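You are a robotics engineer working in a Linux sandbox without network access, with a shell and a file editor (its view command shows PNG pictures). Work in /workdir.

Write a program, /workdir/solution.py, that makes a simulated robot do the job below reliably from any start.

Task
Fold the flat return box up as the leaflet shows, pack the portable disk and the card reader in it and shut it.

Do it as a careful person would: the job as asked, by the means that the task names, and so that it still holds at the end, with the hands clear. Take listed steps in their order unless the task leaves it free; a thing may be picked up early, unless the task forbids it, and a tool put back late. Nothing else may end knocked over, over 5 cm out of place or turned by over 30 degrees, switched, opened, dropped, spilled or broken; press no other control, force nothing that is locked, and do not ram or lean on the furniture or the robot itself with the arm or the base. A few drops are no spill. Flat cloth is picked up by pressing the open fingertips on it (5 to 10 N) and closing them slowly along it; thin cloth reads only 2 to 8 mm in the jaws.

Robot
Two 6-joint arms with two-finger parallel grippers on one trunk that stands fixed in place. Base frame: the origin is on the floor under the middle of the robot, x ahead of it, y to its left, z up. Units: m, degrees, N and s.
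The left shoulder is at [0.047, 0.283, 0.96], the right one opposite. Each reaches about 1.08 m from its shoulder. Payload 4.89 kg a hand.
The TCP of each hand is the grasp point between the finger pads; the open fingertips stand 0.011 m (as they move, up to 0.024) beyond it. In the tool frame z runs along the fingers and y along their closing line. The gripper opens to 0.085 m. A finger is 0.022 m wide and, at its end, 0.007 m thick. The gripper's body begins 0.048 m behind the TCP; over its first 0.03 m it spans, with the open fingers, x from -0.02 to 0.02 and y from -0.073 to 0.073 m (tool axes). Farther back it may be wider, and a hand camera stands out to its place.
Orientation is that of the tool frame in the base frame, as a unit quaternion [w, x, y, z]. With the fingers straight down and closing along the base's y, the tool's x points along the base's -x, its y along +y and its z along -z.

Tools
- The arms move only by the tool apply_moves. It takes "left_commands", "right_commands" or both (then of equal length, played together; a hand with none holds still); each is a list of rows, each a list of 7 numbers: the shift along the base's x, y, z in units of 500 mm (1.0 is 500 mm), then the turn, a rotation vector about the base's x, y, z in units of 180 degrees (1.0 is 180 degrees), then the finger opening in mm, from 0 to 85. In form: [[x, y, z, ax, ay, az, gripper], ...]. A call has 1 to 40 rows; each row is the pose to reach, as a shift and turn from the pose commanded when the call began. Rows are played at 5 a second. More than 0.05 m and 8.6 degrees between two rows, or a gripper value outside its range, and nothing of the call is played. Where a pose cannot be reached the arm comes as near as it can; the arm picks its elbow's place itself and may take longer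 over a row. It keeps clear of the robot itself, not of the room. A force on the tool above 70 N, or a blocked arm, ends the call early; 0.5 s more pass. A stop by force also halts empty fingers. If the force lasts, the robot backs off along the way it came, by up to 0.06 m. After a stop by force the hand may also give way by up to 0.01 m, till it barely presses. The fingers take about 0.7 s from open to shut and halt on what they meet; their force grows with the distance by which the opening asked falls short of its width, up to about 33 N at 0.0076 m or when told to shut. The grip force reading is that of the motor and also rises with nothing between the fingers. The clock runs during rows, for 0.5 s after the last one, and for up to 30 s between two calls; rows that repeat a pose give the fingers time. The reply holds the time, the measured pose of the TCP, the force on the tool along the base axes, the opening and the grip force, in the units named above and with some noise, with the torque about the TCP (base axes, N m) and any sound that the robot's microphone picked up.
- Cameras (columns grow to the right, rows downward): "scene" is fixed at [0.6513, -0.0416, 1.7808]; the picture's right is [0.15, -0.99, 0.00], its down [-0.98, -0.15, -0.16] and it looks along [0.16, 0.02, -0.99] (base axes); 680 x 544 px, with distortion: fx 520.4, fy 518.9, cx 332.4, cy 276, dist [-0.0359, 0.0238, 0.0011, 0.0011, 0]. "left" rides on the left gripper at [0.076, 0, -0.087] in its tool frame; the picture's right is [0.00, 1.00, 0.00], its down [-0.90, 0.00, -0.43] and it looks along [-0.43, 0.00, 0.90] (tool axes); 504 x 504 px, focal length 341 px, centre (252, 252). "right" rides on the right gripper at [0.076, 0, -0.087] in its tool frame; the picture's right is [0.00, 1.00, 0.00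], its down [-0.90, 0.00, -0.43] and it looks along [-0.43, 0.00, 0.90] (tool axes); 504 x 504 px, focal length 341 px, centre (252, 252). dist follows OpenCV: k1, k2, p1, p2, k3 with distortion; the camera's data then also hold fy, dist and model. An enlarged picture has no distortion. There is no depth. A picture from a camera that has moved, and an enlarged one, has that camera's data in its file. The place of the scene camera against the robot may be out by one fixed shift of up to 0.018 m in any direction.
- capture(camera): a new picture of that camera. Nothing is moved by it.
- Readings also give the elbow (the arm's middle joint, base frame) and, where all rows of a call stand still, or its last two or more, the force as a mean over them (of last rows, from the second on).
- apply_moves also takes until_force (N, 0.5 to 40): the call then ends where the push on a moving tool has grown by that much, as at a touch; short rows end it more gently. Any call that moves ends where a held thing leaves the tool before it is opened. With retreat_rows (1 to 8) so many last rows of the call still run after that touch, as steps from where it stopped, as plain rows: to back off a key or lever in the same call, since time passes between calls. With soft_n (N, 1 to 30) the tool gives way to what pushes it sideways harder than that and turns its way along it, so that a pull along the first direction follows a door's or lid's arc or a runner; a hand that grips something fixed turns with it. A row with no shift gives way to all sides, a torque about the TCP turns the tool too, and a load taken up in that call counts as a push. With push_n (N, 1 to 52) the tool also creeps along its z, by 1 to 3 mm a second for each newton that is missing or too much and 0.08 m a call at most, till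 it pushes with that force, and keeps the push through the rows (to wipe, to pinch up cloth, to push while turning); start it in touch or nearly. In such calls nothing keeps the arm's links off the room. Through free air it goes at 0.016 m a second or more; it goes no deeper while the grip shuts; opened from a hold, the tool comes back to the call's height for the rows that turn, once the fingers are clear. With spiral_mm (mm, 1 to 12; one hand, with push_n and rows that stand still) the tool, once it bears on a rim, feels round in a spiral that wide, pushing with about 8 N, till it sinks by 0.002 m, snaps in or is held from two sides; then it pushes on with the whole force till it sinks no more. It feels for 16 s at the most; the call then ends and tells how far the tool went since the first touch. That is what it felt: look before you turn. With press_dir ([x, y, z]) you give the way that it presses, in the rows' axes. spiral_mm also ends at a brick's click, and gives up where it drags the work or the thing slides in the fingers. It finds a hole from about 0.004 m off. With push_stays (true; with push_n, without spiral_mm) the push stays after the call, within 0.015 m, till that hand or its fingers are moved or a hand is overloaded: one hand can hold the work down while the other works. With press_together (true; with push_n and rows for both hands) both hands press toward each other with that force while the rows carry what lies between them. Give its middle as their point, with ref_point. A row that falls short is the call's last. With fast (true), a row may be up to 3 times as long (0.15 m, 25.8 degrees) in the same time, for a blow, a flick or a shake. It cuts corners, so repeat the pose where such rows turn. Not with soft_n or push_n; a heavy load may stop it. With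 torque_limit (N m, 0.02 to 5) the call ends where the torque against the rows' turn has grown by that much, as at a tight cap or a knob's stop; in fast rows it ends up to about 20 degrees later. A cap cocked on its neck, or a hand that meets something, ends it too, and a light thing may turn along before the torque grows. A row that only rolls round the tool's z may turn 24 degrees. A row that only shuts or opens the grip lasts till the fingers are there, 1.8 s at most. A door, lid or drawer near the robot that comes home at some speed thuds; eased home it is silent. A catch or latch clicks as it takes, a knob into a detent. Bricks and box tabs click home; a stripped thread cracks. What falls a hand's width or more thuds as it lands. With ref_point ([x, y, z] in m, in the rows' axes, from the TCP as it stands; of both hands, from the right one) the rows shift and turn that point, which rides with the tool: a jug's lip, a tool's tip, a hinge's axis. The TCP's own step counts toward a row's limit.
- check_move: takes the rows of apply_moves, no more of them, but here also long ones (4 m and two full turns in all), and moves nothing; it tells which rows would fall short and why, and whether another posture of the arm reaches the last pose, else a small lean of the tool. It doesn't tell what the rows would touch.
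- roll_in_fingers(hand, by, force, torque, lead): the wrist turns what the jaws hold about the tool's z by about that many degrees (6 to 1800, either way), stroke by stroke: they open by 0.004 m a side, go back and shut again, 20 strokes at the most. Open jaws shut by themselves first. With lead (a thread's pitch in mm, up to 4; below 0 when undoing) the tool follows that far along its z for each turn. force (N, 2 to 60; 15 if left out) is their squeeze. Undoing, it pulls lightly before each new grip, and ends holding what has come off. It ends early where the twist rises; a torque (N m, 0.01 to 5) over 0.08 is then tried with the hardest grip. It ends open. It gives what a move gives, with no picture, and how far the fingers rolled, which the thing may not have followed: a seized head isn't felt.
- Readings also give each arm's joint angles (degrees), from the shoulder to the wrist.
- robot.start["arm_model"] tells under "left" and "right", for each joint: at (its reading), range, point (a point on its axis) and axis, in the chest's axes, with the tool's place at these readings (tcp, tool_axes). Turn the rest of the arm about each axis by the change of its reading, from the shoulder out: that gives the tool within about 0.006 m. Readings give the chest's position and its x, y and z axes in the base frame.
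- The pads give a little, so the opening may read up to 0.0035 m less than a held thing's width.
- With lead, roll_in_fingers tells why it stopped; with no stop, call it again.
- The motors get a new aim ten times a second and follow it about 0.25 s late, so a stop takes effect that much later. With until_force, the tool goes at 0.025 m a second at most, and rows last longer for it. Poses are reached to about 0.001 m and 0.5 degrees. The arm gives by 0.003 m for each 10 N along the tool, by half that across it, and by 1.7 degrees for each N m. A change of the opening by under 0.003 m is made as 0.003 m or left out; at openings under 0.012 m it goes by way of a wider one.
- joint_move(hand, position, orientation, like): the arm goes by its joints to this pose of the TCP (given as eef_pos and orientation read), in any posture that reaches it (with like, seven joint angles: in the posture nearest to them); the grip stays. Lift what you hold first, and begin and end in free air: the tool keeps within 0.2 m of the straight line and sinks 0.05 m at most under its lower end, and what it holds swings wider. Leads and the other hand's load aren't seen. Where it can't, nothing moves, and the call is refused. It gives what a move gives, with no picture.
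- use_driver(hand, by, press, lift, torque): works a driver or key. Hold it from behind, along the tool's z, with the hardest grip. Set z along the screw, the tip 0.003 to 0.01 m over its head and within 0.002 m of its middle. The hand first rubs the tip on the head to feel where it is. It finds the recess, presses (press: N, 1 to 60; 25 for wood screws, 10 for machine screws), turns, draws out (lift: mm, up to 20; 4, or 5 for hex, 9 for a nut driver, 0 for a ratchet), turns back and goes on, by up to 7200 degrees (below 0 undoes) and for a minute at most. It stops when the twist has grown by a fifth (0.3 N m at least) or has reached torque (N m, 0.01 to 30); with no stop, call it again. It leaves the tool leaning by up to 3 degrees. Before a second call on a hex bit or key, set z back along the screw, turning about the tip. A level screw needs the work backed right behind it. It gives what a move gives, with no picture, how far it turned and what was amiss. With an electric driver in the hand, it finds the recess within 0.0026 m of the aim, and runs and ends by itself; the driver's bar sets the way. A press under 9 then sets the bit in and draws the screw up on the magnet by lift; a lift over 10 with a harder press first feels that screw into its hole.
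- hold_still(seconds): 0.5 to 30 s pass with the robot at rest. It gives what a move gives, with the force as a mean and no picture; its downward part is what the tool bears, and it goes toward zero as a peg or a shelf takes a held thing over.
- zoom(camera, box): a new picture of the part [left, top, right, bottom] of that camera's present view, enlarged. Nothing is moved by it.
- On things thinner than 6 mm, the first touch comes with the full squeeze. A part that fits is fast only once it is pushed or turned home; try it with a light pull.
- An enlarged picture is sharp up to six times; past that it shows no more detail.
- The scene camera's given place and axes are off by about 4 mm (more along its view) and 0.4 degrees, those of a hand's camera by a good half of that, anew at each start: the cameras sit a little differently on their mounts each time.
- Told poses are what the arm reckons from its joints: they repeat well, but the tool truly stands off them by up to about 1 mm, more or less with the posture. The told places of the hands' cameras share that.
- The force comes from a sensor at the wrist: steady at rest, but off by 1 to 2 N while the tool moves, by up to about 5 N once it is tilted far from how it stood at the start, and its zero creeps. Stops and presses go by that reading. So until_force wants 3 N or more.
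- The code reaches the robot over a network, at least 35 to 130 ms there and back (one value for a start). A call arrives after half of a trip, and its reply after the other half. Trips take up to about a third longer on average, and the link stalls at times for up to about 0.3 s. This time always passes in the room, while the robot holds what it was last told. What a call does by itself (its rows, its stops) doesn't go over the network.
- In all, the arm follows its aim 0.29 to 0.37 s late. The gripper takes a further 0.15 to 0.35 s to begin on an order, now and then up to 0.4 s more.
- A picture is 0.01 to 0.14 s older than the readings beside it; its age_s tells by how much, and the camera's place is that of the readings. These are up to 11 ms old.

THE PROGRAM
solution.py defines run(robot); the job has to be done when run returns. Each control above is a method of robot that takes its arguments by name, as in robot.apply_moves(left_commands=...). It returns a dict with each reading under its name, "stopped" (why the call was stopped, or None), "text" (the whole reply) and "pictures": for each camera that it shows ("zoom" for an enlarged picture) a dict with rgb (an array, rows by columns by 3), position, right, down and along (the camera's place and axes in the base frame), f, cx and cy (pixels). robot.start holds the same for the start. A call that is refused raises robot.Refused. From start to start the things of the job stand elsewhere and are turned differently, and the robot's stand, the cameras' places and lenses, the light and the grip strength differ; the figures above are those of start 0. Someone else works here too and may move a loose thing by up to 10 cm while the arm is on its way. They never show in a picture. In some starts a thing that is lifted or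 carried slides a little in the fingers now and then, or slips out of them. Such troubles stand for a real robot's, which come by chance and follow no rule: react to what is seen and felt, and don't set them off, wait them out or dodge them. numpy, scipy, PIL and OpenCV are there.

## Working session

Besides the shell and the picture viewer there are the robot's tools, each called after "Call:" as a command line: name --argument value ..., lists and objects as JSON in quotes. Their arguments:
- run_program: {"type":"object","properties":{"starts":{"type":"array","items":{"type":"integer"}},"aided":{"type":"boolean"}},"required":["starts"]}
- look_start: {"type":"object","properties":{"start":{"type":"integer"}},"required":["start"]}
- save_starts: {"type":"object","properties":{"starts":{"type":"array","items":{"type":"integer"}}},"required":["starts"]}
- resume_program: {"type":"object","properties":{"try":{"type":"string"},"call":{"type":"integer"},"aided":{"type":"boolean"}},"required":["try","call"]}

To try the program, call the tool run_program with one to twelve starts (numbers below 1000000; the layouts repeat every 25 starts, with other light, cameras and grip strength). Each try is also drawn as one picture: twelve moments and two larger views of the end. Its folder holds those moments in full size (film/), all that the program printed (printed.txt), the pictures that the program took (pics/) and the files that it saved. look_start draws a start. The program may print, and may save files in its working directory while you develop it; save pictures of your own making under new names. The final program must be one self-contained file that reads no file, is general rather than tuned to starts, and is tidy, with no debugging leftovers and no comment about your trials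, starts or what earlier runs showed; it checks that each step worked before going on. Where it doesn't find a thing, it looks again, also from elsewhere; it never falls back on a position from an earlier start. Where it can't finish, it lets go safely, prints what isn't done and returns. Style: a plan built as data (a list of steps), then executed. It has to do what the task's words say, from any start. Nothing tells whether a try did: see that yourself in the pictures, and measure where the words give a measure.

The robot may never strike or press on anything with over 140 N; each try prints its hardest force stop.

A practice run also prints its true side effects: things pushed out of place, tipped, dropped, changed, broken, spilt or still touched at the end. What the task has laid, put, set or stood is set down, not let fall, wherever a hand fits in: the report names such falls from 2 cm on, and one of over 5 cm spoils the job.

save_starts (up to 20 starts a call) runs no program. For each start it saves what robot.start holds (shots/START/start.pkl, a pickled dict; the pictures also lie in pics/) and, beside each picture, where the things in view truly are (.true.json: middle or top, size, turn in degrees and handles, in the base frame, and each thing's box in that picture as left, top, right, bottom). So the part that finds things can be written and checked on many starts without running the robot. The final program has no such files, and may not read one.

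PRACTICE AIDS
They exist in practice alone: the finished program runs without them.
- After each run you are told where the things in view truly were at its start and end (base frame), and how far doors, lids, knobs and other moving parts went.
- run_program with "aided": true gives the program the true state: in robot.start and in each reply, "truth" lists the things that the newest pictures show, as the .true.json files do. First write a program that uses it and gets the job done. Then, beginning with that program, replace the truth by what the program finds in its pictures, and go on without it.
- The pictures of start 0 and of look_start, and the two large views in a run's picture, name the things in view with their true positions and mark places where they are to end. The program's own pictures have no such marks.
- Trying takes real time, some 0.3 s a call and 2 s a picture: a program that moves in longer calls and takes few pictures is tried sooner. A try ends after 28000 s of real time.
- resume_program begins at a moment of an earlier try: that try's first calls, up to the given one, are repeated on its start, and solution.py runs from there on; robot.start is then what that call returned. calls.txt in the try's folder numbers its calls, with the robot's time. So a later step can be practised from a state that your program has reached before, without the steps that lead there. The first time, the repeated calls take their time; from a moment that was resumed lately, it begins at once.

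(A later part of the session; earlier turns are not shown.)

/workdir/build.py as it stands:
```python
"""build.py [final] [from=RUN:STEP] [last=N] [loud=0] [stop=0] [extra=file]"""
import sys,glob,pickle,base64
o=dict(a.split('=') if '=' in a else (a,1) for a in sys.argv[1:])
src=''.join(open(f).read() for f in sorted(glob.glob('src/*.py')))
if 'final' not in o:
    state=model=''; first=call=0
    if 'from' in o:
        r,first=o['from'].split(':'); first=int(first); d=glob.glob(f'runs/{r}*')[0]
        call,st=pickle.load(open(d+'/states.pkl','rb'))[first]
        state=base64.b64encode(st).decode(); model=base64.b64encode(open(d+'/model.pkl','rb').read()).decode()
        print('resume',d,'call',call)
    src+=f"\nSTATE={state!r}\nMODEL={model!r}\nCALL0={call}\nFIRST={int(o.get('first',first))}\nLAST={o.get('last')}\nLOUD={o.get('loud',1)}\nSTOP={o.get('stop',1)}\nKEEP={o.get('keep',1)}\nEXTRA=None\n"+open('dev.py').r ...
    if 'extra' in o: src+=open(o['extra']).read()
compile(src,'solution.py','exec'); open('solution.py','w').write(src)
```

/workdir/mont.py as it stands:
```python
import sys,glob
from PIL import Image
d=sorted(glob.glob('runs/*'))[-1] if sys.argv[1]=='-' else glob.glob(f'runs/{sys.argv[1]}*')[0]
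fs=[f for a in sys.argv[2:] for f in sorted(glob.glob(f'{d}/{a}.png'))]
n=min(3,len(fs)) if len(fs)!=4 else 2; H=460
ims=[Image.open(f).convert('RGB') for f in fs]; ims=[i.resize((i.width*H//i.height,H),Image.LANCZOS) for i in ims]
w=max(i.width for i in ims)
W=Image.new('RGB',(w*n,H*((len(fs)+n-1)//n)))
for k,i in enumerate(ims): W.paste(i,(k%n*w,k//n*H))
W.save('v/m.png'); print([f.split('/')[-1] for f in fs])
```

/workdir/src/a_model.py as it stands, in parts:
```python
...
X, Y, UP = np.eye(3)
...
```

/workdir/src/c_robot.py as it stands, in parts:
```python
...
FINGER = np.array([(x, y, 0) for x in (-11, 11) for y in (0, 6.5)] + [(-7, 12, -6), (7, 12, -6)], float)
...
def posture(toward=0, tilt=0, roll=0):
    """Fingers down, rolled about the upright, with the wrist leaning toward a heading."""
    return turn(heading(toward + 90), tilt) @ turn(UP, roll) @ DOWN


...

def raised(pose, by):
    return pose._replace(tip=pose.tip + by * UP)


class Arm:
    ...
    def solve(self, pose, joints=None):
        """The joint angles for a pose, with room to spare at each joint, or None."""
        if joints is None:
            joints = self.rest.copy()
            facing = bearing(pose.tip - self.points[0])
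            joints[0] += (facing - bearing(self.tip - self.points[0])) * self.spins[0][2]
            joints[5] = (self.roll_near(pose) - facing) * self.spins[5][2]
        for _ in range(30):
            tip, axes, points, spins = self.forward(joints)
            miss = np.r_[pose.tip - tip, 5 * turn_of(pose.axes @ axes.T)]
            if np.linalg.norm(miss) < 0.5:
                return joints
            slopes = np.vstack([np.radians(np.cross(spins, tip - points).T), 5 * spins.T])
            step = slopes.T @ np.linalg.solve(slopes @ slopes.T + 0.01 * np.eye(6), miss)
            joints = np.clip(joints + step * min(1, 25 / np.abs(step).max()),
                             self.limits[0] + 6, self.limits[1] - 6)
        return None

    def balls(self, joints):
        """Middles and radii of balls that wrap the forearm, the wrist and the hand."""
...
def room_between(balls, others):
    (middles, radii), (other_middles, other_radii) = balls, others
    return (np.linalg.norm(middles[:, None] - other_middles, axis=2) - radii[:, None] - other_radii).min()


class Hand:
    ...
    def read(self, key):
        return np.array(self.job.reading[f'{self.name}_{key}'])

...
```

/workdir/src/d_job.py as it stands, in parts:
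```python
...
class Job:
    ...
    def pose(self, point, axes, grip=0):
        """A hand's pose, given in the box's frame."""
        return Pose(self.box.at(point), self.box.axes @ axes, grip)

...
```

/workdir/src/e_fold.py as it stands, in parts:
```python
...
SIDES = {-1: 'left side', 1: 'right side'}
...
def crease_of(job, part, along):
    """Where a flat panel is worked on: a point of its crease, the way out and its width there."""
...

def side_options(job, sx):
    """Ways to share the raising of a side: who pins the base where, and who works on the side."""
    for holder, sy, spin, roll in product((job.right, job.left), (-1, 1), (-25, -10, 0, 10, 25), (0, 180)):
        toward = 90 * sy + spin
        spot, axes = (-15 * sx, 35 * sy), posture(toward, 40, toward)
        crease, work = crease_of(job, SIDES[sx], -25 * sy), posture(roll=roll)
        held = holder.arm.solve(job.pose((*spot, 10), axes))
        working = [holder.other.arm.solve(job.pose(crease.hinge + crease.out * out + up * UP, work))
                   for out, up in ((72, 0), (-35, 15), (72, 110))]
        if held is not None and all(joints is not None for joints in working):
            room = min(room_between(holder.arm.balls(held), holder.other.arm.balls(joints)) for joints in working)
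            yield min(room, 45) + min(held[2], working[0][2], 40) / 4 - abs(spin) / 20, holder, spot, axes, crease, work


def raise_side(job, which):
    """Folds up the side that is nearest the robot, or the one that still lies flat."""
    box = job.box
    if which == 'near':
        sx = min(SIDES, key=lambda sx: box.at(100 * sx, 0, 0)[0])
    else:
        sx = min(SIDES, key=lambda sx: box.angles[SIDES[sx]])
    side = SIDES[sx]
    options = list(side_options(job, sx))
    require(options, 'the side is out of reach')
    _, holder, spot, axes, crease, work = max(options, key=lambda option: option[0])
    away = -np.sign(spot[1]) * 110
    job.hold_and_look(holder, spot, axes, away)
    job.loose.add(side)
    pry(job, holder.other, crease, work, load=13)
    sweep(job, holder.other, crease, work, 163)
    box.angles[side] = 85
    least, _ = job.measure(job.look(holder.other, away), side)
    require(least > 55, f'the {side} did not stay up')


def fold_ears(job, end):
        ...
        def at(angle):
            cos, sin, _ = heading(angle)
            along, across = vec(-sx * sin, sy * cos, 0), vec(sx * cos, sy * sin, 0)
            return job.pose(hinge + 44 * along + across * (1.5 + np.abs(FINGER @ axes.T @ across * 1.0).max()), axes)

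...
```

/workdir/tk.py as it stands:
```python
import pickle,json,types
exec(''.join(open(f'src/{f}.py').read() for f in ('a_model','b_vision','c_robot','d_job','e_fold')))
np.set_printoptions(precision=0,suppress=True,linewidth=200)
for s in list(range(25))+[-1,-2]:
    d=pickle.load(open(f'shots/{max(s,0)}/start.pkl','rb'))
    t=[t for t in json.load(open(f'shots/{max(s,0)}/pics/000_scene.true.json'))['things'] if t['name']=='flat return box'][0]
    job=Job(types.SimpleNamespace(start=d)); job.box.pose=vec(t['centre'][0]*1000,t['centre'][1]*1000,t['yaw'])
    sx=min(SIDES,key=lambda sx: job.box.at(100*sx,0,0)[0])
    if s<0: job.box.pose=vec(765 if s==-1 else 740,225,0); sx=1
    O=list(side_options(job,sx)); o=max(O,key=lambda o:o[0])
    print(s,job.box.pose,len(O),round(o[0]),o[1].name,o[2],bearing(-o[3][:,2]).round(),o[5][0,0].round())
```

View /workdir/v/m.png

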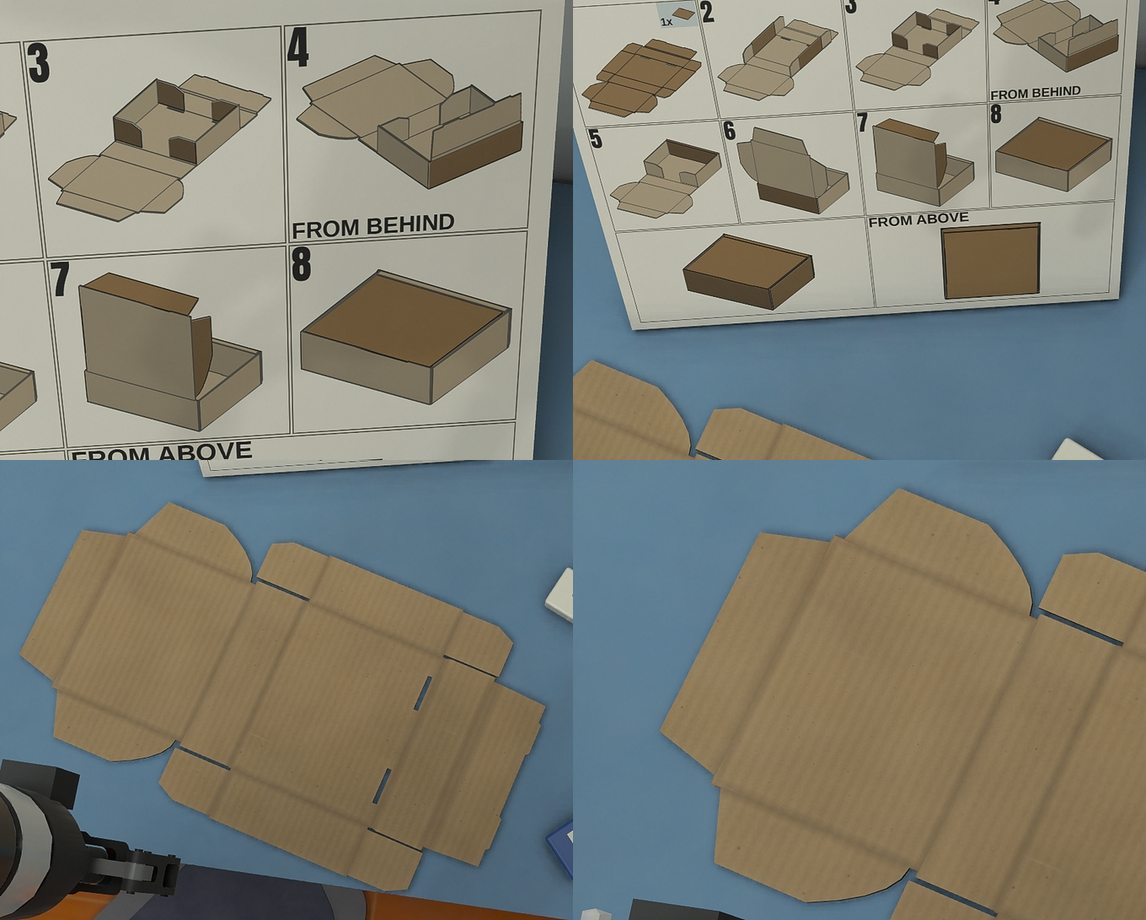

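```bash
cd /workdir; for r in 024 025 026 027; do echo "=== $r"; awk '/^def run/{f=NR} {a[NR]=$0} END{for(i=f;i<=NR;i++)print a[i]}' runs/${r}_start0/solution.py | cut -c1-220; done; for r in 025 028 030; do head -40 runs/${r}_start0/printed.txt | cut -c1-150; done
```

```text
=== 024
def run(robot):
    robot.start=robot.hold_still(seconds=0.5)
    g=Rig(robot); B=Box(0.7632,0.2208,0.3); h='right'
    X=0; out=np.array([0,-1.,0])
    def pose(phi,psi,w):
        A=phi+psi; Rb=lean(180,np.interp(A,[50,120],[0,20]),0)
        if A<=90:
            p=chain(X,phi,psi,51.9,1.5)+out*11; p[2]=max(p[2]-16,1.5)
        else:
            n=e2(A-90); p=chain(X,phi,psi,np.interp(A,[90,130,180],[35,36,40]),1.5)+n*max(-(FING@Rb.T)@n)
        return (B.p(*(p+Rb@[0,-w/2,24-tipz(w)])),B.R@Rb,w)
    cur=np.array((0,10,0))
    g.go(right=[(B.p(0,-215,15),None,0),pose(0,0,0)],hold=2); say(g,B,h)
    for m in ((0,25,0),(3,40,0),(25,44,0),(70,44,0),(90,44,0),(90,65,0),(90,80,0),(90,80,60),(90,100,54),(90,115,48),(90,135,39),(90,155,27),(90,170,17),(90,180,9)):
        m=np.array(m); n=int(np.abs(m-cur)[:2].sum()/5+abs(m-cur)[2]/5)+2
        g.go(right=[pose(*(cur*(1-t)+m*t)) for t in np.linspace(0,1,n)[1:]],step=0.01,hold=3); cur=m
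        say(g,B,h,f'{m} gap {g.last["right_finger_gap"]*1000:.1f} {g.last["right_finger_force"]}'); heard(g)
        ang(g,('right','left') if m[0]>60 else ('right',),f'b{m[0]+m[1]}')
        if m[0]>20 and g.T['front wall']['now']<m[0]*0.6: return
=== 025
def run(robot):
    robot.start=robot.hold_still(seconds=0.5)
    g=Rig(robot); B=Box(0.7617,0.2204,0.3); h='right'
    X=0; out=np.array([0,-1.,0])
    upright(g,B,h,-1,B.R@lean(-90,20,0))
    R=B.R@lean(-120,40,0)
    g.go(right=[(B.p(0,-100,100),R,0),(B.p(140,-40,90),),(B.p(140,-40,40),),(B.p(125,-40,40),)]); g.go(right=[(B.p(108,-40,40),)],step=0.004,hold=2); ang(g,('right',))
    g.go(right=[(B.p(135,-40,40),),(B.p(135,-40,90),),(B.p(0,-205,100),B.R@lean(0,0,90))])
    R=B.R@lean(0,0,90)
    release(g,'left',0.09)
    hold2(g,B,'left',(0,-100),B.R@lean(90,45,0),32); B=Box(0.7627,0.2206,0.3)
    pry(g,B,h,(X,-133),(0,-1),55.2,R,top=45,load=15)
    hinge=np.array([X,-132,2.5])
    def at(a):
        if a<=90:
            p=hinge+e2(a)*56+e2(a-90)*1.5+out*11; p[2]=max(p[2]-13,1.5); return p
        return hinge+e2(a)*43+e2(a-90)*1.5+out*11
    b=14
    for m in (45,70,90,100):
        g.go(right=[(B.p(*at(a)),R,0) for a in np.linspace(b,m,7)],step=0.01,hold=2); b=m
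        say(g,B,h,f'{m}'); ang(g,('right',))
    g.go(right=[(B.p(*at(70)),),(B.p(X,-205,30),),(B.p(X,-205,30),B.R@lean(0,0,0))],step=0.015)
    release(g,'left',0.09)
    hold2(g,B,'left',(0,45),B.R@lean(90,35,0),32)
    ang(g,('right','left'))
=== 026
def run(robot):
    robot.start=robot.hold_still(seconds=0.5)
    g=Rig(robot); B=Box(0.7632,0.2210,0.3); h='right'
    X=0; out=np.array([0,-1.,0])
    def pose(phi,wt,psi,r,w):
        A=phi+psi; Rb=lean(180,np.interp(A,[100,170],[0,15]),0)
        n=e2(A-90); p=chain2(X,phi,wt,psi,r,1.5)+n*max(-(FING@Rb.T)@n)
        return (B.p(*(p+Rb@[0,-w/2,24-tipz(w)])),B.R@Rb,w)
    cur=np.array((0,12,96,26,0))
    g.go(right=[(B.p(0,-195,25),None,0),pose(*cur)],step=0.008,hold=2); say(g,B,h); ang(g,('right',))
    for m in ((20,12,96,28,0),(50,12,96,30,0),(75,12,96,32,0),(87,12,96,34,0),(87,12,96,34,50),(88,12,120,36,42),(88,20,140,38,32),(90,40,160,40,22),(90,80,180,42,12),(90,90,180,42,0)):
        m=np.array(m); n=int(np.abs(m-cur)[[0,2,4]].sum()/5)+2
        g.go(right=[pose(*(cur*(1-t)+m*t)) for t in np.linspace(0,1,n)[1:]],step=0.01,hold=3); cur=m
        say(g,B,h,f'{m} gap {g.last["right_finger_gap"]*1000:.1f} {g.last["right_finger_force"]}'); heard(g)
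        ang(g,('right','left') if m[0]>60 else ('right',),f'b{m[0]+m[2]}')
        if m[0]>20 and g.T['front wall']['now']<m[0]*0.6: return
=== 027
def run(robot):
    robot.start=robot.hold_still(seconds=0.5)
    g=Rig(robot); B=Box(0.7632,0.2210,0.3); h='right'
    X=0; out=np.array([0,-1.,0])
    def pose(phi,wt,psi,r,w):
        A=phi+psi; Rb=lean(180,np.interp(A,[100,170],[0,15]),0)
        n=e2(A-90); p=chain2(X,phi,wt,psi,r,1.5)+n*max(-(FING@Rb.T)@n)
        return (B.p(*(p+Rb@[0,-w/2,24-tipz(w)])),B.R@Rb,w)
    cur=np.array((0,12,112,20,0))
    g.go(right=[(B.p(0,-195,25),None,0),pose(*cur)],step=0.008,hold=2); say(g,B,h); ang(g,('right',))
    for m in ((25,12,112,20,0),(50,12,105,28,0),(70,12,96,35,0),(87,12,92,35,0),(87,12,92,35,50),(88,12,120,36,42),(88,20,140,38,32),(90,40,160,40,22),(90,80,180,42,12),(90,90,180,42,0)):
        m=np.array(m); n=int(np.abs(m-cur)[[0,2,4]].sum()/5)+2
        g.go(right=[pose(*(cur*(1-t)+m*t)) for t in np.linspace(0,1,n)[1:]],step=0.01,hold=3); cur=m
        say(g,B,h,f'{m} gap {g.last["right_finger_gap"]*1000:.1f} {g.last["right_finger_force"]}'); heard(g)
        ang(g,('right','left') if m[0]>60 else ('right',),f'b{m[0]+m[2]}')
        if m[0]>20 and g.T['front wall']['now']<m[0]*0.6: return
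      fw 0.0 wt -0.0 iw -0.0 lfe 81.6 rfe 79.9 ls 82.3 rs 92.0 [0.762, 0.22, 0.741] 0.0 
   hold l [0.6 -100.2 5.9] F [-9.7 -0.5 26.2]
   z -0.2 edge 1 15.7 cmd [0.0 -192.6 0.2] r [0.2 -198.2 0.2] F [-2.3 -16.1 2.4]
   lifted r [0.4 -182.2 38.7] F [-1.7 -12.7 7.1]
   45 r [0.1 -185.4 29.1] F [0.4 -6.6 1.3]
      fw 0.3 wt 11.9 iw 29.9 lfe 81.6 rfe 79.9 ls 82.3 rs 78.4 [0.762, 0.221, 0.742] 0.0 
   70 r [0.3 -164.5 43.0] F [0.2 -3.9 1.1]
      fw 0.3 wt 13.7 iw 57.1 lfe 81.6 rfe 79.9 ls 82.3 rs 78.4 [0.762, 0.221, 0.742] 0.0 
   90 r [0.3 -145.7 45.3] F [-0.2 -3.5 -0.1]
      fw 0.4 wt 13.7 iw 79.6 lfe 81.6 rfe 79.9 ls 82.3 rs 78.4 [0.763, 0.221, 0.742] 0.0 
   100 r [0.3 -137.8 44.6] F [0.7 -3.5 -0.6]
      fw 0.4 wt 13.1 iw 90.8 lfe 81.6 rfe 79.9 ls 82.3 rs 78.4 [0.763, 0.221, 0.742] 0.0 
   hold l [0.4 45.6 3.9] F [-8.8 -1.6 25.7]
      fw 0.2 wt 1.4 iw 46.9 lfe 81.6 rfe 79.8 ls 82.3 rs 78.4 [0.763, 0.221, 0.741] 0.0 
    r [0.3 -139.0 23.9] F [0.0 -2.6 0.9]
      fw 4.1 wt 8.3 iw 88.3 lfe 81.6 rfe 79.8 ls 82.3 rs 78.4 [0.763, 0.221, 0.741] 0.0 
   [ 25  12 106  20   0] gap 0.0 23.7 r [-0.1 -121.5 45.9] F [0.3 -3.8 0.6]
      fw 28.7 wt 8.5 iw 87.6 lfe 81.6 rfe 79.8 ls 82.3 rs 78.4 [0.763, 0.221, 0.741] 0.0 
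   [ 50  12 102  28   0] gap 0.0 23.4 r [0.1 -91.7 66.1] F [1.0 -3.1 1.5]
      fw 52.4 wt 8.8 iw 86.3 lfe 81.6 rfe 79.8 ls 82.3 rs 78.4 [0.763, 0.221, 0.741] 0.0 
   [70 12 96 35  0] gap 0.0 23.2 r [-0.7 -63.3 71.4] F [1.4 -3.0 1.6]
      fw 68.7 wt 8.4 iw 86.2 lfe 84.8 rfe 83.3 ls 80.6 rs 76.7 [0.763, 0.221, 0.741] 0.0 
   [87 12 92 35  0] gap 0.0 22.7 r [-0.1 -43.3 66.9] F [1.0 -2.5 4.0]
      fw 83.2 wt 8.4 iw 85.1 lfe 88.1 rfe 97.8 ls 80.2 rs 76.8 [0.763, 0.221, 0.741] 0.0 
   [87 12 92 35 50] gap 50.0 0.7 r [0.3 -67.8 64.3] F [-0.0 -0.2 2.9]
      fw 80.9 wt 8.3 iw 87.1 lfe 87.5 rfe 87.2 ls 80.1 rs 77.9 [0.763, 0.221, 0.741] 0.0 
  short right 9.9 []
   [ 88  12 120  36  42] gap 43.6 6.1 r [-0.0 -60.1 55.4] F [0.0 5.3 18.1]
      fw 85.6 wt 7.8 iw 96.6 lfe 88.6 rfe 93.1 ls 80.5 rs 81.4 [0.763, 0.221, 0.741] 0.0 
  stopped: stopped in row 6 (right hand): the held thing left the tool; the commanded pose is now the measured one
   [ 88  20 140  38  32] gap 34.0 1.2 r [0.1 -63.0 40.3] F [0.2 -0.6 2.6]
      fw 89.6 wt 9.8 iw 118.2 lfe 89.6 rfe 89.5 ls 84.0 rs 84.0 [0.763, 0.221, 0.741] 0.0 
  short right 8.8 []
   [ 90  40 160  40  22] gap 24.8 10.1 r [0.2 -65.2 31.9] F [-1.2 3.9 16.3]
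      fw 89.7 wt 31.2 iw 119.2 lfe 89.6 rfe 89.6 ls 85.9 rs 85.9 [0.764, 0.221, 0.741] 0.0 
  stopped: stopped in row 10 (right hand): the held thing left the tool; the commanded pose is now the measured one
   [ 90  80 180  42  12] gap 12.1 3.6 r [-0.1 -71.4 15.6] F [0.9 5.3 8.8]
      fw 90.4 wt 53.9 iw 121.1 lfe 89.9 rfe 89.9 ls 87.5 rs 87.5 [0.764, 0.221, 0.741] 0.0 
   [ 90  90 180  42   0] gap 9.2 22.9 r [-0.1 -72.6 15.0] F [-2.6 -11.0 6.2]
      fw 90.5 wt 58.8 iw 120.6 lfe 90.0 rfe 90.0 ls 87.7 rs 87.7 [0.764, 0.221, 0.741] 0.0 
   0.0137 r [-0.4 -70.7 14.8] F [-0.6 -4.7 4.4]
    l [45.0 -74.1 67.6] F [-1.1 -0.1 -1.1]
      fw 90.4 wt 54.6 iw 120.4 lfe 89.9 rfe 89.9 ls 87.7 rs 87.7 [0.763, 0.223, 0.742] 1.0 
   15 l [44.9 -73.8 59.2] F [-3.8 0.3 11.7]
      fw 90.2 wt 59.4 iw 116.6 lfe 89.7 rfe 89.7 ls 87.9 rs 87.9 [0.763, 0.223, 0.742] 1.0 
   25 l [45.2 -73.7 58.0] F [-7.4 1.5 23.6]
      fw 89.7 wt 69.9 iw 106.9 lfe 89.6 ls 88.3 rs 88.3 [0.763, 0.223, 0.742] 1.0 
   35 l [45.5 -73.6 57.9] F [-9.6 0.8 33.7]
      fw 89.7 wt 70.0 iw 106.7 lfe 89.6 ls 88.3 rs 88.3 [0.763, 0.224, 0.742] 1.0 
   w 0 0.0092 l [45.6 -72.7 57.4] F [-8.5 2.0 34.2]
      fw 90.2 wt 73.1 iw 107.1 lfe 89.8 rfe 89.8 ls 88.5 rs 88.5 [0.764, 0.224, 0.742] 0.0 
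   heard click, click
   w 12 0.0124 l [45.8 -73.6 56.0] F [-7.2 2.5 33.3]
   !! heard: click, click
      fw 89.9 wt 87.9 iw 92.6 lfe 89.6 rfe 89.6 ls 89.1 rs 89.1 [0.764, 0.224, 0.743] 0.0 1
   w 0 0.0092 l [46.1 -73.0 56.1] F [-7.2 3.5 33.9]
      fw 90.0 wt 88.5 iw 92.1 lfe 89.6 rfe 89.6 ls 89.1 rs 89.1 [0.764, 0.224, 0.742] 0.0 
      fw 90.0 wt 88.3 iw 92.3 lfe 89.6 rfe 89.6 ls 89.1 rs 89.1 [0.765, 0.224, 0.742] 0.0 
      fw 89.5 wt 86.9 iw 92.4 lfe 89.6 ls 89.1 rs 89.1 [0.765, 0.224, 0.741] 0.0 
```

```bash
cd /workdir; python3 - <<'E'
import re
p='src/e_fold.py'; s=open(p).read()
a=s.index('def side_options'); b=s.index('def raise_side')
s=s[:a]+'''def side_options(job, sx):
    """Ways to share the raising of a side: who pins the base where, and who works on the side."""
    for holder, sy, roll in product((job.right, job.left), (-1, 1), (0, 180)):
        worker, work, crease = holder.other.arm, posture(roll=roll), crease_of(job, SIDES[sx], -25 * sy)
        working = [worker.solve(job.pose(crease.hinge + crease.out * out + up * UP, work))
                   for out, up in ((72, 0), (-35, 15), (72, 110))]
        if any(joints is None for joints in working):
            continue
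        for y, spin in product((35, 62), (-50, -35, -22, -10, 10, 22, 35, 50)):
            spot, axes = (-15 * sx, y * sy), posture(90 * sy + spin, 40, 90 * sy + spin)
            held = holder.arm.solve(job.pose((*spot, 10), axes))
            if held is not None:
                room = min(room_between(holder.arm.balls(held), worker.balls(joints)) for joints in working)
                ease = min(room, 25) + min(held[2], working[0][2], 40) / 4
                yield ease - abs(spin) / 5 - y / 10, holder, spot, axes, crease, work


'''+s[b:]
s=s.replace("(1.5 + np.abs(FINGER @ axes.T @ across * 1.0).max())","(1.5 + bulge(axes, across))")
open(p,'w').write(s)
p='src/c_robot.py'; s=open(p).read()
s=s.replace('''def raised(pose, by):''','''def bulge(axes, way):
    """How far the shut fingers stand out from their tip along a direction."""
    return max((FINGER * (1, side, 1) @ axes.T @ way).max() for side in (1, -1))


def raised(pose, by):''')
s=s.replace('''        if joints is None:
            joints = self.rest.copy()''','''        if np.linalg.norm((pose.tip - 266 * pose.axes[:, 2] - self.points[0])[:2]) > 960:
            return None
        if joints is None:
            joints = self.rest.copy()''')
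open(p,'w').write(s)
E
time python3 tk.py
```

```text
0 [817. 130. -15.] 56 30 right (15, -35) -100.0 -1.0
1 [786.  54. -22.] 57 30 right (15, -35) -100.0 -1.0
2 [764. 176. -10.] 73 30 right (15, -35) -100.0 -1.0
3 [776. 139.  -5.] 64 30 right (15, -35) -100.0 -1.0
4 [823. 153.  41.] 48 30 left (15, 35) 80.0 -1.0
5 [839. 110.  26.] 40 30 left (15, 35) 80.0 -1.0
6 [740. 161.  12.] 80 30 right (15, -35) -100.0 -1.0
7 [826. 149. -15.] 36 30 right (15, -35) -100.0 -1.0
8 [ 810.  241. -148.] 8 18 right (-15, 62) 55.0 -1.0
9 [827. 224.  -2.] 8 30 right (15, -35) -100.0 -1.0
10 [845. 191.  14.] 16 24 right (15, -62) -112.0 -1.0
11 [770. -13.  -2.] 88 30 right (15, -35) -100.0 -1.0
12 [824. 169.   7.] 52 30 right (15, -35) -100.0 -1.0
13 [764. 148.  -1.] 67 30 right (15, -35) -100.0 -1.0
14 [ 762.  154. -165.] 76 30 right (-15, 35) 80.0 -1.0
15 [750. 150.  -6.] 72 30 right (15, -35) -100.0 -1.0
16 [812.  89.   1.] 70 30 right (15, -35) -100.0 -1.0
17 [792. 181.  36.] 39 30 left (15, 35) 80.0 -1.0
18 [763. 172. -25.] 88 30 right (15, -35) -100.0 -1.0
19 [755. 198.  22.] 54 30 right (15, -35) -100.0 -1.0
20 [833.  95.  16.] 42 30 right (15, -35) -100.0 -1.0
21 [804. 178.   1.] 44 30 right (15, -35) -100.0 -1.0
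22 [774. 243. -14.] 20 30 right (15, -35) -100.0 -1.0
23 [780. 157.  17.] 72 30 right (15, -35) -100.0 -1.0
24 [817. 160.  20.] 46 30 left (15, 35) 80.0 -1.0
-1 [765. 225.   0.] 12 29 right (-15, -35) -100.0 -1.0
-2 [740. 225.   0.] 12 30 right (-15, -35) -100.0 -1.0
real	0m50.201s
user	0m41.399s
sys	0m0.791s
```

```bash
cd /workdir; python3 build.py
```

```text
(no output)
```

Call:
run_program --starts '[0]' --aided true

```text
start 0: the program ran to its end; ended at 165 s after 62 calls; force stops 0; side effects: return box is still touched; picture: runs/039_start0/film.png
truly, at the start (base frame, m): flat return box middle [0.817, 0.13, 0.741], turned -15.0 degrees; portable disk middle [0.735, -0.142, 0.748], turned -48.0 degrees; flat return box inside top [0.817, 0.131, 0.743], turned -15.0 degrees; card reader middle [0.958, -0.103, 0.748], turned 65.0 degrees; flat return box left back ear middle [0.728, 0.259, 0.741], turned to 0.0 degrees (shut 90.0, open 0.0); flat return box left side middle [0.702, 0.16, 0.741], turned to -0.0 degrees (shut 90.0, open 0.0); flat return box left front ear middle [0.676, 0.06, 0.741], turned to -0.0 degrees (shut 90.0, open 0.0); flat return box left lid wing middle [0.765, 0.355, 0.741], turned to 0.0 degrees (shut 90.0, open 0.0); flat return box back wall middle [0.843, 0.229, 0.741], turned to -0.0 degrees (shut 90.0, open 0.0); flat return box lid middle [0.868, 0.324, 0.741], turned to 0.0 degrees (shut 90.0, open 0.0); flat return box front wall middle [0.79, 0.03, 0.741], turned to -0.0 degrees (shut 90.0, open 0.0); flat return box wall top middle [0.783, 0.001, 0.741], turned to -0.0 degrees (shut 90.0, open 0.0); flat return box inner wall middle [0.775, -0.028, 0.741], turned to -0.0 degrees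 (shut 90.0, open 0.0); flat return box lid flap middle [0.891, 0.415, 0.741], turned to 0.0 degrees (shut 90.0, open 0.0); flat return box right back ear middle [0.957, 0.199, 0.741], turned to 0.0 degrees (shut 90.0, open 0.0); flat return box right side middle [0.931, 0.1, 0.741], turned to -0.0 degrees (shut 90.0, open 0.0)
truly, at the end (base frame, m): flat return box middle [0.765, 0.225, 0.741], turned 0.0 degrees; portable disk middle [0.735, -0.142, 0.748], turned -48.0 degrees; flat return box inside top [0.765, 0.227, 0.743], turned 0.0 degrees; card reader middle [0.958, -0.103, 0.748], turned 65.0 degrees; flat return box front wall middle [0.765, 0.122, 0.742], turned to 0.0 degrees (shut 90.0, open 0.0); flat return box wall top middle [0.765, 0.092, 0.742], turned to -0.0 degrees (shut 90.0, open 0.0); flat return box left side middle [0.668, 0.225, 0.768], turned to 78.8 degrees (shut 90.0, open 0.0); flat return box left front ear middle [0.656, 0.125, 0.765], turned to -25.3 degrees (shut 90.0, open 0.0); flat return box inner wall middle [0.765, 0.063, 0.742], turned to -0.0 degrees (shut 90.0, open 0.0); flat return box right side middle [0.862, 0.226, 0.768], turned to 78.4 degrees (shut 90.0, open 0.0); flat return box right front ear middle [0.872, 0.125, 0.765], turned to -19.6 degrees (shut 90.0, open 0.0); flat return box back wall middle [0.765, 0.329, 0.742], turned to 0.1 degrees (shut 90.0, open 0.0); flat return box left back ear middle [0.656, 0.325, 0.765], turned to -25.0 degrees (shut 90.0, open 0.0); flat return box right back ear middle [0.871, 0.327, 0.765], turned to -19.6 degrees (shut 90.0, open 0.0); flat return box lid middle [0.764, 0.427, 0.742], turned to -0.1 degrees (shut 90.0, open 0.0); flat return box left lid wing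 middle [0.657, 0.43, 0.742], turned to 0.0 degrees (shut 90.0, open 0.0)
truly, parts that move: flat return box left back ear turns from 90 (shut) to 0 (open) degrees: 0 at the start, -45.6 to 0 on the way, -25 at the end; flat return box left side turns from 90 (shut) to 0 (open) degrees: -0 at the start, -0 to 152.1 on the way, 78.8 at the end; flat return box left front ear turns from 90 (shut) to 0 (open) degrees: -0 at the start, -45.7 to -0 on the way, -25.3 at the end; flat return box left lid wing turns from 90 (shut) to 0 (open) degrees: 0 at the start, 0 to 0 on the way, 0 at the end; flat return box back wall turns from 90 (shut) to 0 (open) degrees: -0 at the start, -0 to 0.1 on the way, 0.1 at the end; flat return box lid turns from 90 (shut) to 0 (open) degrees: 0 at the start, -0.1 to 0 on the way, -0.1 at the end; flat return box front wall turns from 90 (shut) to 0 (open) degrees: -0 at the start, -0 to -0 on the way, 0 at the end; flat return box wall top turns from 90 (shut) to 0 (open) degrees: -0 at the start, -0 to -0 on the way, -0 at the end
0 ind the flat box [20] 46s room 276 err [-0.9  0.5  0.2] | 
1 up the near side [36] 94s room 30 err [-0.7  0.   0.1] | lbe -25 lfe -25 ls 79
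2 box within reach [46] 121s room 74 err [-0.5  0.9  0.2] | lbe -25 lfe -25 ls 79
3 fold up the other side FAILED [62] Trouble('the right side did not stay up') line 893
```

```bash
cd /workdir; cat $(ls -d runs/* | tail -1)/log.txt
```

```text
   [20] end [815.7 130.1 -14.5] err [-0.9  0.5  0.2] | 
0 ind the flat box [20] 46s room 276 err [-0.9  0.5  0.2] | 
   [24] look left [816.  129.9 -14.5] err [-0.7  0.2  0.3] | 
   [36] look left [816.9 129.8 -14.7] err [-0.7  0.   0.1] | lbe -25 lfe -25 ls 79
      left side 80..80
   [36] end [816.9 129.8 -14.7] err [-0.7  0.   0.1] | lbe -25 lfe -25 ls 79
1 up the near side [36] 94s room 30 err [-0.7  0.   0.1] | lbe -25 lfe -25 ls 79
   [40] look left [817.1 130.4 -14.6] err [-0.6  0.7  0.2] | lbe -25 lfe -25 ls 79
   [46] look left [764.3 225.9   0.2] err [-0.5  0.9  0.2] | lbe -25 lfe -25 ls 79
   [46] end [764.3 225.9   0.2] err [-0.5  0.9  0.2] | lbe -25 lfe -25 ls 79
2 box within reach [46] 121s room 74 err [-0.5  0.9  0.2] | lbe -25 lfe -25 ls 79
   [51] look left [764.5 225.5   0.2] err [-0.4  0.4  0.2] | lbe -25 lfe -25 ls 79
   [62] look left [763.6 225.9   0.2] err [-1.6  0.5 -0. ] | lbe -25 lfe -25 ls 79 rbe -20 rfe -20 rs 78
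      right side 0..80
3 fold up the other side FAILED [62] Trouble('the right side did not stay up') line 893
```

```bash
cd /workdir; ls runs/039*/pics | tail -8; cat runs/039*/calls.txt | cut -c1-130 | head -70; grep -h "ls \|rs " runs/01[2-9]*/printed.txt | cut -c1-140 | head -40
```

```text
054_left.json
054_left.png
062_left.json
062_left.png
069_left.json
069_left.png
083_left.json
083_left.png
1 3.0 s apply_moves
2 5.7 s apply_moves
3 5.8 s capture
4 12.1 s apply_moves
5 12.3 s capture
6 15.1 s apply_moves
7 16.8 s apply_moves
8 19.4 s apply_moves
9 19.6 s capture
10 23.6 s apply_moves
11 23.7 s capture
12 30.3 s apply_moves
13 30.4 s capture
14 34.2 s apply_moves
15 37.7 s apply_moves
16 37.9 s capture
17 41.9 s apply_moves
18 42.1 s capture
19 46.2 s apply_moves
20 46.3 s capture
21 57.3 s apply_moves
22 60.7 s apply_moves
23 64.5 s apply_moves
24 64.6 s capture
25 67.7 s apply_moves
26 69.4 s apply_moves
27 70.8 s apply_moves
28 72.6 s apply_moves
29 74.2 s apply_moves
30 75.8 s apply_moves
31 79.3 s apply_moves
32 80.9 s apply_moves
33 89.0 s apply_moves
34 91.8 s apply_moves
35 94.4 s apply_moves
36 94.6 s capture
37 96.2 s apply_moves
38 101.3 s apply_moves
39 104.0 s apply_moves
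40 104.2 s capture
41 108.9 s apply_moves
42 111.1 s apply_moves
43 114.6 s apply_moves
44 116.6 s apply_moves
45 121.4 s apply_moves
46 121.5 s capture
47 124.9 s apply_moves
48 129.6 s apply_moves
49 133.0 s apply_moves
50 136.6 s apply_moves
51 136.7 s capture
52 140.1 s apply_moves
53 142.0 s apply_moves
54 143.4 s apply_moves
55 145.2 s apply_moves
56 146.8 s apply_moves
57 150.3 s apply_moves
58 151.9 s apply_moves
59 159.8 s apply_moves
60 162.6 s apply_moves
61 165.3 s apply_moves
62 165.4 s capture
      fw 0.1 wt 0.9 iw 14.2 lfe 81.6 rfe 79.9 ls 76.6 rs 70.1 [0.762, 0.221, 0.742] 0.0 
      fw 1.0 wt 1.4 iw 16.0 lfe 81.6 rfe 79.9 ls 76.6 rs 70.1 [0.762, 0.221, 0.741] 0.0 
      fw 3.0 wt 7.4 iw 27.3 lfe 81.6 rfe 79.9 ls 76.6 rs 70.1 [0.762, 0.221, 0.741] 0.0 
      fw 9.4 wt 11.5 iw 33.1 lfe 81.6 rfe 79.9 ls 76.6 rs 70.1 [0.762, 0.221, 0.741] 0.0 
      fw 20.6 wt 13.3 iw 35.8 lfe 81.6 rfe 79.9 ls 76.6 rs 70.1 [0.763, 0.221, 0.741] 0.0 
      fw 42.0 wt 12.6 iw 36.3 lfe 81.6 rfe 79.9 ls 76.6 rs 70.1 [0.763, 0.221, 0.741] 0.0 
      fw 70.0 wt 10.4 iw 32.6 lfe 83.7 rfe 81.5 ls 76.5 rs 70.1 [0.763, 0.221, 0.741] 0.0 
      fw 92.4 wt 8.8 iw 29.8 lfe 99.4 rfe 97.4 ls 76.5 rs 70.3 [0.763, 0.221, 0.741] 0.0 
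```

View /workdir/runs/039_start0/film.png

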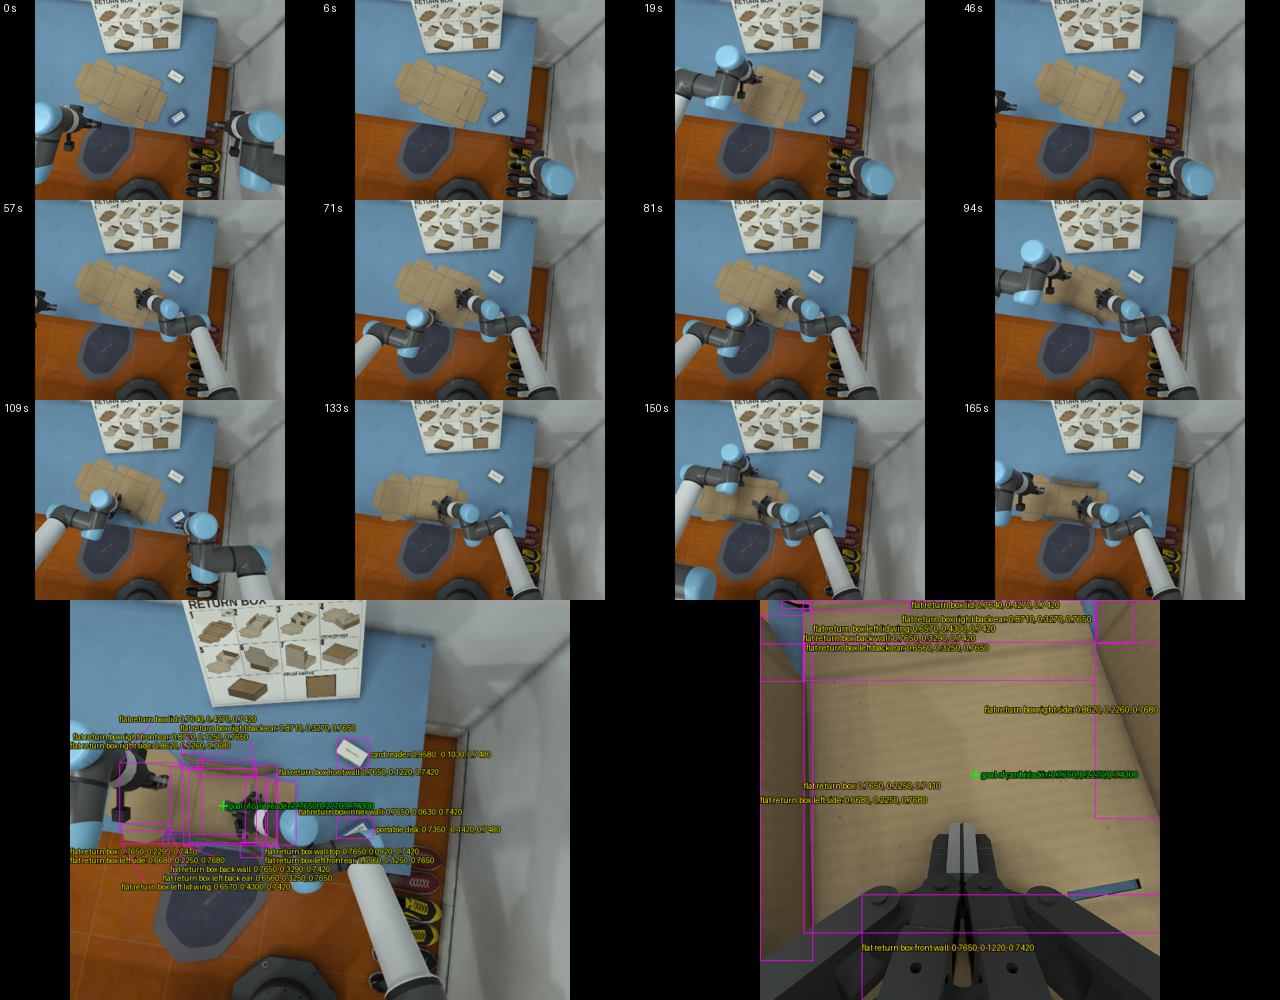

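```bash
cd /workdir; python3 mont.py 039 pics/083_left pics/069_left pics/054_left; ls runs/039*/pics | grep png | tr '\n' ' '; for r in 010 011 012 013 014 015 016 017 018; do echo == $r; head -12 runs/${r}*/printed.txt | cut -c1-170; done 2>/dev/null | head -90
```

```text
['083_left.png', '069_left.png', '054_left.png']
000_left.png 000_right.png 000_scene.png 004_scene.png 007_left.png 012_left.png 014_left.png 017_left.png 021_right.png 023_right.png 026_scene.png 032_left.png 049_left.png 054_left.png 062_left.png 069_left.png 083_left.png == 010
   hold r [15.2 -34.6 9.6] F [-1.1 -1.7 16.0]
   z1.5 l [-161.0 25.2 1.2] F [-0.1 0.5 0.9]
   z1 l [-160.6 25.5 0.6] F [-0.3 0.1 1.0]
   z0.5 l [-161.1 25.4 0.1] F [-0.1 0.2 0.9]
   z0 l [-161.0 25.4 0.1] F [-0.1 0.3 0.8]
   z-0.5 l [-160.5 25.4 -0.2] F [0.7 0.6 2.1]
   z-1 l [-160.5 25.4 -0.2] F [1.1 0.9 2.6]
0 0.8 1.5 [-155.3 25.0 0.0] [-3.7 0.7 1.7] [-4.0 0.5 -1.4] 5.4 [0.677, 0.06, 0.744]
0 0.8 2.5 [-155.2 25.5 0.0] [-5.7 0.3 0.9] [-5.0 1.1 -1.5] 7.4 [0.677, 0.06, 0.745]
0 0.8 3.5 [-154.8 25.4 0.4] [-7.5 0.7 1.7] [-7.0 0.8 -1.5] 6.3 [0.677, 0.06, 0.744]
0 0.0 1.5 [-154.7 25.2 -0.2] [-3.4 0.6 3.0] [-3.9 0.2 -1.4] 4.7 [0.677, 0.061, 0.744]
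0 0.0 2.5 [-154.7 25.5 0.0] [-6.0 1.0 3.3] [-4.1 1.3 -1.6] 5.9 [0.677, 0.061, 0.744]
== 011
   hold r [14.9 -34.5 9.6] F [-0.9 -1.6 16.1]
   table l [-160.1 25.0 0.2] F [0.0 0.6 1.2]
   lifted [-148.8 25.0 27.5] l [-145.8 25.1 27.1] F [-0.0 0.9 0.0]
   42 l [-144.8 25.2 34.4] F [-0.3 0.1 0.0]
   at 110 l [-91.2 25.1 42.0] F [-0.5 0.5 0.4]
   at 130 l [-77.8 25.7 35.3] F [-0.4 0.2 0.2]
   at 140 l [-72.7 25.5 30.3] F [-0.4 0.3 0.5]
   at 148 l [-69.1 26.0 25.5] F [-0.0 0.6 -0.1]
   at 155 l [-66.6 25.2 20.9] F [-0.8 0.4 0.5]
T a [0.817, 0.13, 0.741] -15.0 0 {}
   box [816.6 129.7] -14.8
   pinch l [-93.2 30.3 21.0] F [-0.4 0.4 0.5]
== 012
   hold r [15.0 -34.6 9.6] F [-0.9 -1.6 16.2]
   table l [-160.3 24.9 0.0] F [0.0 0.7 1.0]
   edge 2 6.1 cmd [-153.1 25.0 0.5] l [-155.3 25.4 0.1] F [-5.9 0.8 0.7]
   lifted l [-149.5 24.8 19.8] F [-0.4 -0.1 -0.6]
Traceback (most recent call last):
  File "solution.py", line 161, in run
    lift_fold(g,B,'left',(-91.5,25),(-1,0),53.5,155,B.R@lean(0,0,0),marks=(110,130,140,148))
    ~~~~~~~~~^^^^^^^^^^^^^^^^^^^^^^^^^^^^^^^^^^^^^^^^^^^^^^^^^^^^^^^^^^^^^^^^^^^^^^^^^^^^^^^
== 013
   1 0.6 l [-155.0 25.7 0.7] F [-5.7 0.8 0.2]
   2 1.1 l [-154.9 25.7 1.2] F [-5.6 0.8 0.0]
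   3 1.7 l [-155.0 25.3 1.7] F [-5.6 0.9 -0.1]
   4 2.7 l [-155.0 25.5 2.6] F [-5.6 0.9 -0.5]
   6 4.9 l [-154.8 25.5 4.6] F [-5.4 0.9 -1.1]
   8 6.6 l [-154.5 25.6 6.5] F [-5.7 1.1 -1.7]
   10 7.2 l [-154.3 25.3 8.3] F [-5.8 0.7 -1.5]
   12 0.1 l [-152.2 25.3 11.2] F [-0.7 0.7 -0.2]
   14 0.1 l [-151.7 25.4 12.8] F [-0.2 -0.0 0.4]
   17 0.1 l [-151.1 25.4 15.3] F [-0.3 0.3 -0.0]
   20 0.1 l [-150.1 25.1 18.6] F [-0.3 0.5 -0.6]
   24 0.1 l [-148.7 25.7 22.1] F [-0.2 0.7 -0.5]
== 014
   hold r [14.9 -34.7 9.5] F [-3.0 -3.0 25.8]
   z 0.0 edge 1 14.5 cmd [-150.3 25.0 0.4] l [-155.1 25.7 -0.2] F [-14.6 2.0 2.3]
   lifted l [-146.3 26.1 28.6] F [-17.3 2.1 5.5]
   at 25 l [-150.7 25.4 11.1] F [-6.4 -0.1 -0.1]
   at 40 l [-144.9 25.4 22.6] F [-7.0 0.4 -0.3]
   at 60 l [-132.1 25.6 35.6] F [-5.7 1.2 1.4]
   at 90 l [-105.0 26.0 43.7] F [-3.4 0.7 0.3]
   at 110 l [-90.3 25.5 42.0] F [-4.3 1.4 1.2]
   at 130 l [-77.0 25.7 35.9] F [-2.2 0.1 2.5]
   at 140 l [-71.5 25.5 31.2] F [-3.9 0.3 4.9]
   at 148 l [-68.6 25.7 28.0] F [-6.8 -0.1 7.9]
   at 155 l [-66.0 25.5 24.7] F [-9.1 0.8 11.8]
== 015
   ear 45 l [77.9 115.4 21.9] F [1.7 0.9 0.1]
   ear 90 l [54.4 86.9 21.7] F [0.5 1.7 -0.0]
   ear 155 l [66.9 39.0 21.8] F [-0.5 1.3 -0.1]
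T None [0.761, 0.22, 0.741] 0.0 0 {'rbe': 155.4, 'rs': 72.0, 'ls': 81.6, 'lfe': -10.3, 'rfe': -3.1, 'lbe': -10.3}
   ear 45 l [-76.0 115.5 21.5] F [-2.0 0.8 -0.3]
   ear 90 l [-52.6 87.1 21.6] F [-0.6 1.6 0.4]
   ear 155 l [-65.0 39.6 22.1] F [0.8 1.1 0.3]
T None [0.761, 0.22, 0.741] 0.0 0 {'lbe': 155.3, 'ls': 76.3, 'lfe': -10.3, 'rs': 71.8, 'rfe': -3.1, 'rbe': 81.6}
T a [0.761, 0.22, 0.741] 0.0 0 {'lbe': 81.7, 'ls': 76.2, 'rbe': 81.6, 'rs': 71.8, 'lfe': -10.3}
   box [760.8 220.3] 0.4
   hold l [-0.6 45.4 3.8] F [-7.6 -1.9 24.5]
   ear 45 r [79.3 -115.1 29.1] F [2.5 -0.9 0.1]
== 016
   z -0.2 edge 1 8.6 cmd [-10.0 -195.4 0.2] r [-10.2 -198.1 0.2] F [-1.5 -8.3 1.2]
   lifted r [-10.2 -189.0 41.5] F [0.1 -5.3 0.1]
T None [0.762, 0.22, 0.741] 0.0 0 {'iw': -0.6, 'lbe': 81.7, 'wt': -0.7, 'rbe': 81.5, 'fw': 0.8, 'ls': 76.6, 'rs': 70.1, 'lfe': 81.6, 'rfe': 79.9}
   at 25 r [-10.1 -186.5 35.5] F [-0.1 -0.1 -0.4]
T a25 [0.762, 0.221, 0.741] 0.0 0 {'iw': -0.6, 'lbe': 81.6, 'rbe': 81.5, 'wt': -0.7, 'fw': 0.8, 'ls': 76.6, 'rs': 70.1, 'lfe': 81.6, 'rfe': 79.9}
   at 40 r [-10.3 -172.4 59.9] F [-0.0 -0.0 -0.0]
T a40 [0.762, 0.221, 0.741] 0.0 0 {'lbe': 81.6, 'rbe': 81.5, 'iw': -0.6, 'wt': -0.7, 'fw': 0.8, 'ls': 76.6, 'rs': 70.1, 'lfe': 81.6, 'rfe': 79.8}
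   at 60 r [-10.3 -144.5 85.2] F [0.2 -0.3 -0.0]
T a60 [0.762, 0.221, 0.741] 0.0 0 {'lbe': 81.6, 'rbe': 81.5, 'wt': -0.7, 'iw': -0.6, 'ls': 76.6, 'fw': 0.8, 'lfe': 81.6, 'rs': 70.1, 'rfe': 79.8}
   at 90 r [-10.6 -89.2 100.8] F [0.2 -0.3 0.1]
T a90 [0.762, 0.221, 0.741] 0.0 0 {'lbe': 81.6, 'rbe': 81.5, 'lfe': 81.6, 'ls': 76.6, 'rs': 70.1, 'rfe': 79.8, 'fw': 0.8, 'wt': -0.7}
```

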